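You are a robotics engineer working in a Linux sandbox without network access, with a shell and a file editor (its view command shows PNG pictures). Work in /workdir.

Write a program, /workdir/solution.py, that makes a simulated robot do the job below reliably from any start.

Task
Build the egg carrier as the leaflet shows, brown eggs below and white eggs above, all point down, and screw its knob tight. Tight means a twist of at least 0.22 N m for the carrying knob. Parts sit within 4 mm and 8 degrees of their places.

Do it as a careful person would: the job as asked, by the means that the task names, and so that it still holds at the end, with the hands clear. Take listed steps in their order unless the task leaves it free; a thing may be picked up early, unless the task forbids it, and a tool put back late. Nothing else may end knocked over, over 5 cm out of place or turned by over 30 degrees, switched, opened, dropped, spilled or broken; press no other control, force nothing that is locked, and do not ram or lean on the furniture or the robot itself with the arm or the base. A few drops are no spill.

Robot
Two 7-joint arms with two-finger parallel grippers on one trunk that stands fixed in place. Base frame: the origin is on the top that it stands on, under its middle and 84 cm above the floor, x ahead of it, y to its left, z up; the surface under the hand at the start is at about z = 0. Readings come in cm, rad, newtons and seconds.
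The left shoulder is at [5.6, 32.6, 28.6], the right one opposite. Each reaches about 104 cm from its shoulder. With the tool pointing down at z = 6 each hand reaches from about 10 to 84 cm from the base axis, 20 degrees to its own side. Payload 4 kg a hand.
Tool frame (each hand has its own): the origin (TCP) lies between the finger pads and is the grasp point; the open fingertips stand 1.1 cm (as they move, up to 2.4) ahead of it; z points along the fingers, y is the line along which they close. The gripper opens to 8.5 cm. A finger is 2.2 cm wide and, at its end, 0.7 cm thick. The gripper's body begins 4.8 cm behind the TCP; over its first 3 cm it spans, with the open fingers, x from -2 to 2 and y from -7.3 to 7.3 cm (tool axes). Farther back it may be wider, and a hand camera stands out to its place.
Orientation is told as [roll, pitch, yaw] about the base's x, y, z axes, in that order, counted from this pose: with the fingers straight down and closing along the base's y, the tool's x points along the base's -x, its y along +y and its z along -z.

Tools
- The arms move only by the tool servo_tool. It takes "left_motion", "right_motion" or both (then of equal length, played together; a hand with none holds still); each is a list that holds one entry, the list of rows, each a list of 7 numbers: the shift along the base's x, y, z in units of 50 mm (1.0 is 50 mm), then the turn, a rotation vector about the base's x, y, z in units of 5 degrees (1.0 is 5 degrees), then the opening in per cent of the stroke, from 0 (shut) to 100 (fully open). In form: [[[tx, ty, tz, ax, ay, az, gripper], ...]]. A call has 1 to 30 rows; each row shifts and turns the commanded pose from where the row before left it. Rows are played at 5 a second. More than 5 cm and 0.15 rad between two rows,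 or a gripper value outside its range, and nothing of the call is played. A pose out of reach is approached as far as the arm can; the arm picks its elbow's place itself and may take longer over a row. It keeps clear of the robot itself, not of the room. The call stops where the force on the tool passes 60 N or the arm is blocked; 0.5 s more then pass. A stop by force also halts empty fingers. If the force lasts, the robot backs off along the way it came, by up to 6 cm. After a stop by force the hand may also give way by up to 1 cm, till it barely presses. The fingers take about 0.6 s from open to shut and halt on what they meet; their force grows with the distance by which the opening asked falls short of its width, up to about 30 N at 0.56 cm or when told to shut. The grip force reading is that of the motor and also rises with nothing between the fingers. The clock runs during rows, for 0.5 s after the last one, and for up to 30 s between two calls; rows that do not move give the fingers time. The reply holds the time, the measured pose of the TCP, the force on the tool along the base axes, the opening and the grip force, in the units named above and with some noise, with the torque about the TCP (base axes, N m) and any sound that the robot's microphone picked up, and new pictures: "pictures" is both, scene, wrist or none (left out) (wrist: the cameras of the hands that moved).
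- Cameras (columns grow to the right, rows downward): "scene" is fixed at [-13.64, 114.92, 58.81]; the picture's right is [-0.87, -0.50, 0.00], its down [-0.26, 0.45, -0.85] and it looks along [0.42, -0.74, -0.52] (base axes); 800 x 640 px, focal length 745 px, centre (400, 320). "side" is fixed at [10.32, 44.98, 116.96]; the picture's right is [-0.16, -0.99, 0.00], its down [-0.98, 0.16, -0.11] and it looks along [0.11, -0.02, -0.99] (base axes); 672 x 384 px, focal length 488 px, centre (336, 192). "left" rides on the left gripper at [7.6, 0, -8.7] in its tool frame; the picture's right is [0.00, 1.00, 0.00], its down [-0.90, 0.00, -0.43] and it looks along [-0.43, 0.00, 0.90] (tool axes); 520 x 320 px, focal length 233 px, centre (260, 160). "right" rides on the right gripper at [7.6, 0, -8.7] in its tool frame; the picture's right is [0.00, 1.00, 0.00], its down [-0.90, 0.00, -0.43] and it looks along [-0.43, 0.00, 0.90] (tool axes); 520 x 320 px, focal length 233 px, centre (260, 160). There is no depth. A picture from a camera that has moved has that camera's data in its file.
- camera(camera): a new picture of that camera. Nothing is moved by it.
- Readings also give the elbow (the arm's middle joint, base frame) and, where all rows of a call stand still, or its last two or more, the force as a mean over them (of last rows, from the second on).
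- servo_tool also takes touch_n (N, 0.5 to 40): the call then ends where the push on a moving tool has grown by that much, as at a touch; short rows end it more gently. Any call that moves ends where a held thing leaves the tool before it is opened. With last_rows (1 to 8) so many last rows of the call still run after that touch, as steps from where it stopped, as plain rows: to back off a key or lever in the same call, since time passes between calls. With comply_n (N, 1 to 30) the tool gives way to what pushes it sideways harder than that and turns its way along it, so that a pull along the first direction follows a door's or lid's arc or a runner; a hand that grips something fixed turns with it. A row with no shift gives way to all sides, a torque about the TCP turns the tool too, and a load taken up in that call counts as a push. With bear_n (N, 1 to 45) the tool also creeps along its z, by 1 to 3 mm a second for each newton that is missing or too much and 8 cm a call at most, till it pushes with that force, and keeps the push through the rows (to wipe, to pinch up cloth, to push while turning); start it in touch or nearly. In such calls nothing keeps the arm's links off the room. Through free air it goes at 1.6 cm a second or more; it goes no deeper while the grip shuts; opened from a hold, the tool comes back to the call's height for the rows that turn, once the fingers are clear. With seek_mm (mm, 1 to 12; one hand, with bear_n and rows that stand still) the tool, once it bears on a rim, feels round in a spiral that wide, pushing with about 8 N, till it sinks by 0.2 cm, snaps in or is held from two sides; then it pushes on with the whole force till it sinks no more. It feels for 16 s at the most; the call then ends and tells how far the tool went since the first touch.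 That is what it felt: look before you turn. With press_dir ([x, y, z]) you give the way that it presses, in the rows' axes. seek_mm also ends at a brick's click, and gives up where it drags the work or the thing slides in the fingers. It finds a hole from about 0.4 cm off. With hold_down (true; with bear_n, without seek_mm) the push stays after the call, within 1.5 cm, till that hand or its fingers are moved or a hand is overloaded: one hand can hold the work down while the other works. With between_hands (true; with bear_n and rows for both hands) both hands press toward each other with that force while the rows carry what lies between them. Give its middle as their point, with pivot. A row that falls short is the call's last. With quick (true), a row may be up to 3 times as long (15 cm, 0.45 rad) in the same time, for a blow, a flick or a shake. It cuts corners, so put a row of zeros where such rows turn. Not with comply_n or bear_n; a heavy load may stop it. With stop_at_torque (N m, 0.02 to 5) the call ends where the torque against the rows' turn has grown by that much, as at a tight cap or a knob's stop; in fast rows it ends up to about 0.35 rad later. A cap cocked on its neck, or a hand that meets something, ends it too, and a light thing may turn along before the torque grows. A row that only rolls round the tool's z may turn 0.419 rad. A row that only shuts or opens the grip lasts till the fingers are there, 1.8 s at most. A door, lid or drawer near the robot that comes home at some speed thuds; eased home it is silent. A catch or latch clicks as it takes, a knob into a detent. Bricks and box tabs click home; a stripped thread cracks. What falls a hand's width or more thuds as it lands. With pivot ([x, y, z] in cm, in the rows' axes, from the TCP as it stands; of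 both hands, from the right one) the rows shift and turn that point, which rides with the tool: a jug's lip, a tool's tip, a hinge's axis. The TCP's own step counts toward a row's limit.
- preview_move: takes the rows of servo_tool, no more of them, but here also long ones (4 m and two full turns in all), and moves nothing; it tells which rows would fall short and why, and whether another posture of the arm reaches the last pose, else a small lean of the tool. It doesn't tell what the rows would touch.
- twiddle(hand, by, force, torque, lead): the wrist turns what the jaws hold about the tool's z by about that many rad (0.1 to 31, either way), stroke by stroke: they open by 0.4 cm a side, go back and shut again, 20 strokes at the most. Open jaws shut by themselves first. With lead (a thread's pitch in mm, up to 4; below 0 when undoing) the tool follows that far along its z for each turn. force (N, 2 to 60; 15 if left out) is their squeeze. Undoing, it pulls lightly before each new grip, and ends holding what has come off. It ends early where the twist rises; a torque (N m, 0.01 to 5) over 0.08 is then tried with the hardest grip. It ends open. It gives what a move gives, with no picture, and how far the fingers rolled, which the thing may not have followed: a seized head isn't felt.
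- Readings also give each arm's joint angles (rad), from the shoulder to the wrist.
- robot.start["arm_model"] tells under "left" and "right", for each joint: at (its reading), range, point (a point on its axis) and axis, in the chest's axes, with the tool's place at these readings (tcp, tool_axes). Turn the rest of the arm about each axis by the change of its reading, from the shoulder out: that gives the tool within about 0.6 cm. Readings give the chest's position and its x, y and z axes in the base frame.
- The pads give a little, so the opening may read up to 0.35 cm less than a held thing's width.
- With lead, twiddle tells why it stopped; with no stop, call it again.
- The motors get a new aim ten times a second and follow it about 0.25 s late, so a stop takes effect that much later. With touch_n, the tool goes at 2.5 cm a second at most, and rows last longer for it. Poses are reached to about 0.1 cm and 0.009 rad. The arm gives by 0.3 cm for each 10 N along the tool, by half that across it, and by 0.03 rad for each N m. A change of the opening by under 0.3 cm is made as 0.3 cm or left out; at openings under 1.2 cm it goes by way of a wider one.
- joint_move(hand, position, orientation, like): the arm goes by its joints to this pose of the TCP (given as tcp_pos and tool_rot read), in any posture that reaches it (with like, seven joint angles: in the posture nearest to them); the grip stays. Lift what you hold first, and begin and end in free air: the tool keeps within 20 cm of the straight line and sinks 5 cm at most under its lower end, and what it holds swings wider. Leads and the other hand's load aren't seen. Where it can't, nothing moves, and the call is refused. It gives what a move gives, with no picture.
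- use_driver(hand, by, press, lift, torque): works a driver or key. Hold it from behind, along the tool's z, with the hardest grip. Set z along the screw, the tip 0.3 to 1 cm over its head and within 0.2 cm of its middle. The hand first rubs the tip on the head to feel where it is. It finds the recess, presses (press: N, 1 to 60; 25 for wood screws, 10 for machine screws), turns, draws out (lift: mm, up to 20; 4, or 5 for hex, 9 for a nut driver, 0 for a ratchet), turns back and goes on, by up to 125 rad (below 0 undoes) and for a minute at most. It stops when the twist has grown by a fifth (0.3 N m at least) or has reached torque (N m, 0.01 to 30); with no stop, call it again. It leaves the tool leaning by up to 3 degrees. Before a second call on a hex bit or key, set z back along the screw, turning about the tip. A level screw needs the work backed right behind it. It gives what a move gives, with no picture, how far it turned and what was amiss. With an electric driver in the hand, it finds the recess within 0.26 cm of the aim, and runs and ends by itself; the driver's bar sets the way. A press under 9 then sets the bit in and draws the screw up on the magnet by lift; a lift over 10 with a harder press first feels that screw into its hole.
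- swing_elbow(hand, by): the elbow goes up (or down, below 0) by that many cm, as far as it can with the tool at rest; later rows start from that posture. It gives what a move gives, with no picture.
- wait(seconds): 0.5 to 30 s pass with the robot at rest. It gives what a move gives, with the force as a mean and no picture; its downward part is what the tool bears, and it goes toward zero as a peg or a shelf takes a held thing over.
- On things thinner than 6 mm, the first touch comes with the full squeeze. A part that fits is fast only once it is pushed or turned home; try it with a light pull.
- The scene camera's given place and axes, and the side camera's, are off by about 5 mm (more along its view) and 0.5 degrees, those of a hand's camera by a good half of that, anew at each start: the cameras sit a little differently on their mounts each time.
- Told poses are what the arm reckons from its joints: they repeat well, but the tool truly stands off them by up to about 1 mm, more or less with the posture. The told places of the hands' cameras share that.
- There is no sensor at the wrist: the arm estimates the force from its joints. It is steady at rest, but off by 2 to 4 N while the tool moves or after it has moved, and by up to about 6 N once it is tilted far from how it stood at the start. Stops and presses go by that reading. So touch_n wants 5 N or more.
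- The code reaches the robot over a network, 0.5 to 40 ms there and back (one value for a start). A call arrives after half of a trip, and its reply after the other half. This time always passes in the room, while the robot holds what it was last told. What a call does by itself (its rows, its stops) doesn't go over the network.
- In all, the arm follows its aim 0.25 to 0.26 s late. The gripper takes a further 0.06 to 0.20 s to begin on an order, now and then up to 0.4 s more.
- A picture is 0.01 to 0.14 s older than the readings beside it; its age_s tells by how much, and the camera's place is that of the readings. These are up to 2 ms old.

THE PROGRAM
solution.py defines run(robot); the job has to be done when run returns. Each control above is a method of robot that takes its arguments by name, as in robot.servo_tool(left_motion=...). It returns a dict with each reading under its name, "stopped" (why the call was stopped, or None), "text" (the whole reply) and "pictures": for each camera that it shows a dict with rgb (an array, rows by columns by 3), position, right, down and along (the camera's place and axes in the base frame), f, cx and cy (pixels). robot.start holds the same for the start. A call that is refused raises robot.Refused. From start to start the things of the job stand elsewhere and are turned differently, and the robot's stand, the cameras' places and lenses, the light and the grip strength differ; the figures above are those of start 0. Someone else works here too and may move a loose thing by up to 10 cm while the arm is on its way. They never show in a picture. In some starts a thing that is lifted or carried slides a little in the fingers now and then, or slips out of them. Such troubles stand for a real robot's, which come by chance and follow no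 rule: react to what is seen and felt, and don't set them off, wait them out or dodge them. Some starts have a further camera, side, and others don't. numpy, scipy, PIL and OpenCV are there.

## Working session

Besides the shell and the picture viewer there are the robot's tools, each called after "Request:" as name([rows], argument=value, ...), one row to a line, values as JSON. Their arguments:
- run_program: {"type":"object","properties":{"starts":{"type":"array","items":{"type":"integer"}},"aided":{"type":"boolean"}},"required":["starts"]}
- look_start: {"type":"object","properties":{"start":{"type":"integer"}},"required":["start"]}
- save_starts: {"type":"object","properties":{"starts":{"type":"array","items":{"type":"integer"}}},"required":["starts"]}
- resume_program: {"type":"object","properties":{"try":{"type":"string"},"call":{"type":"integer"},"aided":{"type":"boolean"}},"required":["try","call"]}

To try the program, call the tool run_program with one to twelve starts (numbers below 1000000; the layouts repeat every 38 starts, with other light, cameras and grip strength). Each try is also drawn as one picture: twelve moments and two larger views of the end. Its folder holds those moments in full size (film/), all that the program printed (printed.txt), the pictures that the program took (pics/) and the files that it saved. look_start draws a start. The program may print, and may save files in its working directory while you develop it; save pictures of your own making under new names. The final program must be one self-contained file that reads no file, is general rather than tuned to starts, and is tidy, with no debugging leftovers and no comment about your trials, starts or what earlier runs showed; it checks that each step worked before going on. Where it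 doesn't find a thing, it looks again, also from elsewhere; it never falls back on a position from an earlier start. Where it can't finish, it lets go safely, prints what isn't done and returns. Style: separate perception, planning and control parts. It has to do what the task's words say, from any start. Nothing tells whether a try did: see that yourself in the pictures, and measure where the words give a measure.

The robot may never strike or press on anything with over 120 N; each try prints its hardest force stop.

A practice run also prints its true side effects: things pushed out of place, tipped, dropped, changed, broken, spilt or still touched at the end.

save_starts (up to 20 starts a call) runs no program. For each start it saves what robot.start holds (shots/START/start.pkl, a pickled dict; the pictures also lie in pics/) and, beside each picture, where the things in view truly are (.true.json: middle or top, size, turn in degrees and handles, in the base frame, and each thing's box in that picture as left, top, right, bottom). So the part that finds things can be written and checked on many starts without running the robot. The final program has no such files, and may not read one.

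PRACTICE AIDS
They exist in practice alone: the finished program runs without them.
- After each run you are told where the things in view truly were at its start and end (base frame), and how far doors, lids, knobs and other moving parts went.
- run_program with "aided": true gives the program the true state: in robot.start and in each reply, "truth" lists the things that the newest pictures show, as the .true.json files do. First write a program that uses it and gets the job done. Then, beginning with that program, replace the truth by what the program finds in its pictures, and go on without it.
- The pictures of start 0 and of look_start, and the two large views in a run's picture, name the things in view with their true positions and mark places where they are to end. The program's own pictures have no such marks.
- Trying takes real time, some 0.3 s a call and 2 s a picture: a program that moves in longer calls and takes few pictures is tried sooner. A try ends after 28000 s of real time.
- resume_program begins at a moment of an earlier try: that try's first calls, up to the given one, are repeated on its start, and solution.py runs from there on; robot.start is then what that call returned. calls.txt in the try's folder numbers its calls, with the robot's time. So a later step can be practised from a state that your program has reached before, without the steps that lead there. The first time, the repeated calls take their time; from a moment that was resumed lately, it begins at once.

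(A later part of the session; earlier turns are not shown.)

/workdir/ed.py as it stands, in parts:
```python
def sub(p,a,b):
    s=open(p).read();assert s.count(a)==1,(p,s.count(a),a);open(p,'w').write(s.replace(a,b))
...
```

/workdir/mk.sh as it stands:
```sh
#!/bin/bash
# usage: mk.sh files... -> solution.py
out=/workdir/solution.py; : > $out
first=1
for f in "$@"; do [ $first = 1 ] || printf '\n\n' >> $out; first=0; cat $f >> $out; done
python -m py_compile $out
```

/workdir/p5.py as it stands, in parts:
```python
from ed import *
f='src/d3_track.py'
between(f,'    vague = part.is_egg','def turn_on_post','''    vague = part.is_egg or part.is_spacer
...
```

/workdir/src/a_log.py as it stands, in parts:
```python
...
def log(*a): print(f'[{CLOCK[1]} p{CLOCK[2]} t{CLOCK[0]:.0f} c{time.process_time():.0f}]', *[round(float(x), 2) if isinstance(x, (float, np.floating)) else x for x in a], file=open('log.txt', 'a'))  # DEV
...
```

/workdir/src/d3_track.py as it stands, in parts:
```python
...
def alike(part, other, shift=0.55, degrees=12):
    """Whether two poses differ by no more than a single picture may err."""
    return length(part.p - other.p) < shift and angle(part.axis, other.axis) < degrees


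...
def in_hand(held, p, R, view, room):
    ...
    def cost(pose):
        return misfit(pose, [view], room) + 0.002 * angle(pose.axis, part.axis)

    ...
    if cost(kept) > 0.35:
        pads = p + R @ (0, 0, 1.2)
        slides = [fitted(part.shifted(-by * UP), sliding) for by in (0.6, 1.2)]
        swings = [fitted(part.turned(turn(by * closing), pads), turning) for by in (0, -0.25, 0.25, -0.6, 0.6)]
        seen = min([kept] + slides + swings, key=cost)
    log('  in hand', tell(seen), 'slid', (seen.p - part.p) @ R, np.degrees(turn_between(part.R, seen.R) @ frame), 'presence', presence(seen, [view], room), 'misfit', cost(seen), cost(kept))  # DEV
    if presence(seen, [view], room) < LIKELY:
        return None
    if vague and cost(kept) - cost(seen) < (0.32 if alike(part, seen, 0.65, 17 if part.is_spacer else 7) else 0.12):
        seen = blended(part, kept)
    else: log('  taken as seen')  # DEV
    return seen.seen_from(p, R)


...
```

```bash
cd /workdir && grep -h "in hand" runs/026_start278/log.txt | head -5; grep -c "in hand" runs/02*/log.txt | head -5; grep -n "taken" runs/026_start278/log.txt | head
```

```text
[109 p18 t214 c49]   in hand short spacer [26.82 42.41 23.47] lean 19.9 (err [-0.08  0.81 -0.03] true 0) slid [ 0.64  0.02 -0.58] [ 2.43 19.61 -6.2 ] presence 0.75 misfit 0.31 0.46
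[151 p24 t289 c55]   in hand short spacer [26.81 42.45 23.43] lean 20.2 (err [-0.19  0.85 -0.07] true 0) slid [ 0.65  0.01 -0.58] [  3.1   20.25 -15.42] presence 0.53 misfit 0.42 0.45
[178 p29 t340 c63]   in hand plate [26.97 41.69 23.69] lean 0.7 yaw 29.9 (err [-0.03  0.09 -0.01] true 0 yaw 30.0) slid [ 0.07 -0.01 -0.12] [-0.46 -0.39  0.08] presence 0.63 misfit 0.44 0.45
[205 p34 t385 c66]   in hand brown egg [22.46 39.   13.14] lean 0.3 (err [ 0.06  0.1  -0.06] true 1) slid [-0.02 -0.09  0.1 ] [-0.  0. -0.] presence 0.78 misfit 0.26 0.26
[226 p38 t416 c69]   in hand brown egg [31.59 44.1  13.04] lean 0.2 (err [-0.01 -0.1  -0.16] true 0) slid [-0.13 -0.02  0.18] [ 0. -0. -0.] presence 0.87 misfit 0.16 0.16
runs/020_start3/log.txt:2
runs/021_start114/log.txt:28
runs/021_start115/log.txt:28
runs/021_start116/log.txt:2
runs/021_start121/log.txt:32
41:[109 p18 t214 c49]   taken as seen
73:[178 p29 t340 c63]   taken as seen
186:[383 p67 t663 c90]   taken as seen
307:[655 p114 t1119 c140]   taken as seen
```

```bash
cd /workdir && cat > t63.py <<'E'
import glob,re
import numpy as np
rows=[]
for f in sorted(glob.glob('runs/02[1-9]_*/log.txt')):
    L=open(f).read().split('\n')
    for i,l in enumerate(L):
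        m=re.search(r'in hand (\w+ ?\w*) \[.*?\] lean ([\d.]+).*?(?:\(err \[(.*?)\] true (\d+).*?\))? slid \[(.*?)\] \[(.*?)\] presence ([\d.]+) misfit ([\d.]+) ([\d.]+)',l)
        if not m or 'plate' in m[1] or 'lid' in m[1]: continue
        slid=np.array(m[5].split(),float);rot=np.array(m[6].split(),float)
        gain=float(m[9])-float(m[8])
        if gain>0.08 or np.linalg.norm(slid)>0.5:
            print(f.split('/')[1],l[:18].split(']')[0],m[1],'lean',m[2],'true',m[4],'err',m[3],'| slid',slid,'rot',rot[:2],'pres',m[7],'misfit',m[8],m[9],'gain %.2f'%gain,'TAKEN' if 'taken' in L[i+1] else '')
E
python t63.py | cut -c1-230
```

```text
024_start195 [105 p17 t209 c47 short spacer lean 18.7 true 0 err -0.57  0.58  0.1  | slid [ 0.45 -0.02 -0.61] rot [ 0.36 18.72] pres 0.64 misfit 0.4 0.51 gain 0.11 
024_start195 [280 p50 t501 c70 brown egg lean 80.8 true 85 err -0.13  0.11 -0.17 | slid [-0.1   0.1   0.21] rot [  4.06 -11.82] pres 0.91 misfit 0.23 0.38 gain 0.15 
024_start203 [385 p73 t633 c76 white egg lean 0.1 true 0 err  0.05  0.1  -0.03 | slid [ 0.33 -0.03  1.12] rot [-0.  0.] pres 0.75 misfit 0.2 0.83 gain 0.63 TAKEN
024_start205 [597 p111 t982 c11 knob lean 5.4 true None err None | slid [-0.09  0.03  0.45] rot [-0.16  5.54] pres 0.73 misfit 0.25 0.39 gain 0.14 TAKEN
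024_start205 [603 p113 t987 c11 knob lean 6.0 true None err None | slid [-0.07 -0.    0.47] rot [0.1 5.9] pres 0.75 misfit 0.24 0.37 gain 0.13 TAKEN
024_start208 [564 p98 t988 c106 long spacer lean 2.9 true 2 err  0.01  0.   -0.03 | slid [-0.16 -0.01  0.14] rot [ 0.31 -2.75] pres 0.73 misfit 0.35 0.5 gain 0.15 
024_start214 [77 p13 t151 c37 short spacer lean 6.9 true 0 err -0.01  0.05 -0.03 | slid [ 0.01  0.03 -0.05] rot [-0.11  6.88] pres 0.71 misfit 0.41 0.52 gain 0.11 
024_start218 [83 p13 t176 c39 short spacer lean 0.2 true 0 err  0.31 -0.37 -0.15 | slid [-0.3   0.01  0.45] rot [ 0. -0.] pres 0.7 misfit 0.35 0.35 gain 0.00 
024_start218 [275 p51 t474 c63 long spacer lean 4.3 true None err None | slid [-0.21  0.03  0.45] rot [0.64 4.19] pres 0.63 misfit 0.35 0.53 gain 0.18 
024_start220 [279 p51 t472 c61 long spacer lean 8.6 true 0 err -0.06 -0.03 -0.04 | slid [-0.04  0.01  0.06] rot [0.42 8.83] pres 0.68 misfit 0.26 0.39 gain 0.13 
025_start215 [103 p18 t203 c46 short spacer lean 7.3 true 0 err -0.12  0.04  0.05 | slid [ 0.02 -0.02 -0.2 ] rot [-0.1   7.09] pres 0.76 misfit 0.29 0.37 gain 0.08 
025_start221 [518 p95 t884 c100 long spacer lean 5.8 true 0 err  0.07 -0.16  0.1  | slid [ 0.17  0.02 -0.24] rot [0.37 5.77] pres 0.89 misfit 0.24 0.37 gain 0.13 
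025_start229 [630 p111 t1074 c1 knob lean 2.1 true None err None | slid [-0.07 -0.05 -0.23] rot [ 0.57 -1.84] pres 0.7 misfit 0.44 0.53 gain 0.09 
025_start241 [575 p102 t994 c12 knob lean 92.7 true None err None | slid [ 0.26  0.   -0.13] rot [0.69 2.61] pres 0.89 misfit 0.33 0.43 gain 0.10 
025_start248 [290 p54 t504 c68 long spacer lean 2.8 true 0 err  0.09 -0.19 -0.14 | slid [-0.2   0.05  0.32] rot [2.09 1.94] pres 0.65 misfit 0.39 0.51 gain 0.12 
026_start266 [100 p16 t213 c55 short spacer lean 13.0 true 179 err -0.13  0.15 -0.04 | slid [ 0.2  -0.   -0.05] rot [-1.4  12.99] pres 0.62 misfit 0.46 0.62 gain 0.16 
026_start266 [529 p96 t925 c135 white egg lean 0.3 true 0 err  0.01  0.23 -0.26 | slid [-0.01 -0.1   0.22] rot [-0.  0.] pres 0.7 misfit 0.37 0.5 gain 0.13 
026_start266 [633 p113 t1108 c1 white egg lean 9.2 true 7 err 0.1  0.13 0.02 | slid [-0.47 -0.03  0.29] rot [ 2.66 -8.76] pres 0.67 misfit 0.43 0.72 gain 0.29 TAKEN
026_start266 [740 p132 t1291 c1 knob lean 0.2 true None err None | slid [0.02 0.03 0.23] rot [-0. -0.] pres 0.58 misfit 0.44 0.54 gain 0.10 
026_start268 [123 p20 t239 c49 short spacer lean 0.1 true 1 err -0.08 -0.02  0.02 | slid [1.15 0.1  1.33] rot [-0. -0.] pres 0.55 misfit 0.49 0.65 gain 0.16 TAKEN
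026_start269 [521 p95 t896 c109 white egg lean 4.1 true 3 err  0.12 -0.03 -0.09 | slid [-0.18 -0.05  0.01] rot [-3.43  1.75] pres 0.61 misfit 0.42 0.52 gain 0.10 
026_start274 [77 p13 t155 c43 short spacer lean 19.5 true 0 err -0.56  0.81 -0.02 | slid [ 0.63 -0.01 -0.67] rot [ 1.   19.64] pres 0.58 misfit 0.35 0.42 gain 0.07 
026_start278 [109 p18 t214 c49 short spacer lean 19.9 true 0 err -0.08  0.81 -0.03 | slid [ 0.64  0.02 -0.58] rot [ 2.43 19.61] pres 0.75 misfit 0.31 0.46 gain 0.15 TAKEN
026_start278 [151 p24 t289 c55 short spacer lean 20.2 true 0 err -0.19  0.85 -0.07 | slid [ 0.65  0.01 -0.58] rot [ 3.1  20.25] pres 0.53 misfit 0.42 0.45 gain 0.03 
026_start285 [624 p105 t1087 c1 long spacer lean 0.2 true 0 err  0.06  0.01 -0.09 | slid [0.18 0.04 0.08] rot [ 0.2  -0.27] pres 0.66 misfit 0.34 0.47 gain 0.13 
026_start291 [109 p16 t215 c44 short spacer lean 19.8 true 0 err -0.58  0.68  0.07 | slid [ 0.51 -0.02 -0.64] rot [-1.75 19.82] pres 0.55 misfit 0.47 0.47 gain 0.00 
026_start291 [182 p30 t335 c55 brown egg lean 1.9 true 1 err -0.05 -0.09 -0.09 | slid [-0.08 -0.05  0.83] rot [ 0.77 -1.53] pres 0.91 misfit 0.19 0.64 gain 0.45 TAKEN
026_start291 [607 p111 t1027 c1 white egg lean 7.0 true 9 err -0.09 -0.11 -0.   | slid [-0.23 -0.03  0.05] rot [-5.09 -4.94] pres 0.69 misfit 0.3 0.48 gain 0.18 TAKEN
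026_start292 [582 p109 t1009 c1 white egg lean 0.3 true 1 err -0.09 -0.13 -0.04 | slid [-0.1   0.04  0.56] rot [-0.  0.] pres 0.76 misfit 0.17 0.57 gain 0.40 TAKEN
026_start295 [145 p21 t303 c59 brown egg lean 81.9 true 96 err  0.01  0.   -0.3  | slid [-0.32  0.06  0.04] rot [ 4.4  -1.67] pres 0.9 misfit 0.16 0.47 gain 0.31 
026_start295 [462 p76 t839 c120 long spacer lean 2.4 true None err None | slid [-0.05  0.01  0.05] rot [ 0.48 -2.4 ] pres 0.77 misfit 0.31 0.4 gain 0.09 
026_start302 [471 p85 t811 c123 white egg lean 80.1 true 81 err 0.1  0.07 0.09 | slid [ 0.21 -0.01  0.26] rot [ 0. -0.] pres 0.59 misfit 0.56 0.67 gain 0.11 
```

```bash
cd /workdir && cat ed.py && python - <<'E'
from ed import sub
sub('src/d3_track.py','''    if vague and cost(kept) - cost(seen) < (0.32 if alike(part, seen, 0.65, 17 if part.is_spacer else 7) else 0.12):
''','''    slight = alike(part, seen, 1.0, 25) if part.is_spacer else alike(part, seen, 0.65, 7)
    if vague and cost(kept) - cost(seen) < (0.32 if slight else 0.12):
''')
E
./mk.sh src/*.py && python lint.py && cat odd.sh
```

```text
def sub(p,a,b):
    s=open(p).read();assert s.count(a)==1,(p,s.count(a),a);open(p,'w').write(s.replace(a,b))
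def between(p,a,b,new):
    s=open(p).read();i=s.index(a);j=s.index(b,i) if b else len(s);open(p,'w').write(s[:i]+new+s[j:])
unused []
undefined []
  local unused adjust {'mount'}
2473 lines; over 120: 0 max 120
#!/bin/bash
# odd.sh RUNPREFIX: unusual log lines
for d in runs/$1*; do echo "## $d $(tail -1 $d/log.txt | cut -c1-24)"; grep -E '!!|STRAY|FAULT|taken as|TURN BACK|LOST|SLIPPED|MISSED|GONE|no way|no grasp|aside|way closed|refused|doubt|found|missing \[.+\]' $d/log.txt | cut -c1-${2:-150} | head -${3:-12}; done
```

```bash
cd /workdir && for r in 292 295; do echo == $r; grep -n "SLIPPED" -B14 -A8 runs/026_start$r/log.txt | cut -c1-240 | tail -32; done
```

```text
== 292
176-[352 p64 t610 c77]   stand 0.74
177-[352 p64 t610 c77]   on post plate [26.98 61.34 12.13] lean 0.8 yaw 29.6 (err [-0.12 -0.16  0.03] true 0 yaw 30.0) misfits [0.29 0.67 0.64]
178-[352 p64 t610 c77]   hover tool lean 7.6 q [-1.76  0.48 -0.92  1.79  0.28  1.05  1.28]
179-[357 p65 t618 c77]   built white egg [27.05 66.69 12.35] lean 3.0 (err [ 0.05 -0.11  0.15] true 3) off [ 0.04  0.01 -0.15] presence 0.86 1
180-[357 p65 t618 c77] == PLACE white egg [26.95 56.08 12.51]
181-[357 p65 t618 c78]   options [3.62]
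182-[357 p65 t618 c78]   take white egg [41.95 74.55  4.72] lean 0.2 (err [-0.05 -0.15  0.12] true 0) 4 to goal
183-[360 p66 t623 c79]   slid tray [33.   80.56  2.45] by [ 0.02 -0.    0.  ] presence 0.87
184-[360 p66 t623 c79]   locate white egg [41.98 74.57  4.69] lean 0.1 (err [-0.02 -0.13  0.09] true 0) moved [-0.01 -0.   -0.03] presence 0.91
185-[363 p67 t628 c79]   locate white egg [42.02 74.57  4.68] lean 0.0 (err [ 0.02 -0.13  0.08] true 0) moved [ 0.04 -0.   -0.03] presence 0.74
186-[364 p67 t629 c79]   gripped 4.29 tool lean 22.52 q [-1.43  0.84 -0.61  1.72  0.22  0.48  0.85]
187-[366 p67 t633 c79]   !!TEXT heard: crash
188-[366 p67 t633 c79]     arm [40.67 69.39 16.22] [ 0.09  0.48 -0.15] F [0.6, 0.9, 1.2] T [-0.03  0.1  -0.04] w 3.87 | stopped (left hand): the held thing left the tool; the commanded pose is now the measured one 
189-[366 p67 t633 c79]   loose in hand 3.87 3.88 stopped (left hand): the held thing left the tool; the commanded pose is now the measured one
190:[367 p67 t634 c79]   SLIPPED [40.67 69.38 16.21] 3.58
191-[367 p67 t634 c79]   LOST [40.67 69.38 16.21]
192-[380 p70 t653 c81]   slid tray [33.04 80.61  2.45] by [ 0.04  0.05 -0.  ] presence 0.84
193-[380 p70 t653 c82] doubt white egg [40.14 68.75  3.55] lean 94.2 0.34
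194-[394 p73 t677 c85] doubt white egg [43.03 68.29  3.54] lean 110.0 0.24
195-[412 p76 t706 c86] found 13.0 [] missing ['white egg']
196-[430 p79 t739 c88]   slid tray [33.04 80.59  2.45] by [ 0.   -0.02 -0.  ] presence 0.84
197-[430 p79 t739 c90] found 22.0 [] missing ['white egg']
198-[475 p87 t817 c98]   slid tray [33.04 80.6   2.45] by [-0.    0.01 -0.  ] presence 0.83
== 295
237-[511 p85 t921 c128]   LOST [35.84 45.42 13.33]
238-[531 p88 t953 c129]   slid tray [33.05 50.78  2.42] by [ 0.02 -0.02  0.  ] presence 0.8
239-[531 p88 t953 c130] found 13.0 ['white egg [35.87 44.7   4.79] lean 24.1 (err [0.07 0.   0.09] true 19)'] missing []
240-[531 p88 t953 c130] == PLACE white egg [22.43 34.1  12.59]
241-[531 p88 t953 c131]   options [4.6]
242-[531 p88 t953 c131]   take white egg [42.03 44.73  4.69] lean 0.2 (err [ 0.03 -0.07  0.09] true 1) 4 to goal
243-[539 p89 t969 c131]   slid tray [33.01 50.74  2.42] by [-0.04 -0.04 -0.  ] presence 0.8
244-[539 p89 t969 c131]   locate white egg [42.   44.72  4.68] lean 0.0 (err [ 0.   -0.08  0.08] true 1) moved [-0.    0.01 -0.01] presence 0.93
--
294-[655 p109 t1173 c155]   locate white egg [57.09 54.26  2.34] lean 114.4 (err [-0.01 -0.04  0.04] true 114) moved [ 0.    0.03 -0.05] presence 0.81
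295-[656 p109 t1174 c155]   gripped 5.28 tool lean 40.34 q [-1.05  0.96 -0.67  2.11 -0.2  -0.4   1.  ]
296-[666 p110 t1190 c156]   in hand white egg [ 24.64 -15.65  10.78] lean 114.0 (err [ 0.04 -0.05 -0.02] true 114) slid [-0.13 -0.08  0.13] [ 0.    0.   -0.01] presence 0.78 misfit 0.32 0.32
297-[666 p110 t1190 c156]   hover tool lean 6.62 q [ 0.92  0.8  -0.62  1.47  0.61  1.1   1.93]
298-[670 p110 t1197 c156] == PLACE white egg [26.96 36.75 12.59]
299-[681 p113 t1213 c157]   examined white egg [ 24.53 -16.     3.72] lean 106.7 (err [0.03 0.   0.02] true 107) was [ 24.53 -15.53   3.76] 113.96 presence 0.84 misfit 0.22
300-[681 p113 t1213 c170]   options [8.1]
301-[681 p113 t1213 c170]   take white egg [ 24.53 -16.     3.72] lean 106.7 (err [0.03 0.   0.02] true 107) 4 to goal
302-[690 p114 t1242 c170]   locate white egg [ 24.54 -16.     3.69] lean 106.7 (err [ 0.04  0.   -0.01] true 107) moved [ 0.01  0.   -0.03] presence 0.83
303-[693 p115 t1247 c170]   locate white egg [ 24.53 -16.     3.69] lean 106.4 (err [ 0.03 -0.   -0.01] true 107) moved [ 0.   -0.01 -0.02] presence 0.79
304-[694 p115 t1248 c170]   gripped 4.2 tool lean 39.31 q [ 0.72  0.81 -0.14  1.97 -1.36  0.56  2.5 ]
305-[695 p115 t1250 c170]   !!TEXT heard: crash
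306-[695 p115 t1250 c170]     arm [ 25.21 -14.74  11.83] [ 0.01 -0.   -0.01] F [2.8, -1.4, -2.3] T [ 0.32  0.43 -0.57] w 3.92 | stopped in row 5 (left hand): the held thing left the tool; the commanded pose is now the measured one 
307-[695 p115 t1250 c170]   loose in hand 3.92 3.88 stopped in row 5 (left hand): the held thing left the tool; the commanded pose is now the measured one
308:[696 p115 t1251 c170]   SLIPPED [ 25.21 -14.73  11.84] 3.64
309-[696 p115 t1251 c170]   LOST [ 25.21 -14.73  11.84]
310-[717 p118 t1285 c171]   slid tray [33.08 50.65  2.42] by [0. 0. 0.] presence 0.5
311-[717 p118 t1285 c171] doubt white egg [ 27.61 -17.68   3.58] lean 48.8 0.33
312-[728 p121 t1304 c173] doubt white egg [ 21.41 -13.65   4.44] lean 106.6 0.22
313-[745 p124 t1332 c174] found 13.0 [] missing ['white egg']
314-[759 p127 t1356 c176]   slid tray [32.93 50.69  2.42] by [-0.14  0.04 -0.  ] presence 0.57
315-[759 p127 t1356 c178] found 22.0 [] missing ['white egg']
316-[806 p135 t1438 c185]   slid tray [33.07 50.66  2.42] by [ 0.13 -0.03  0.  ] presence 0.85
```

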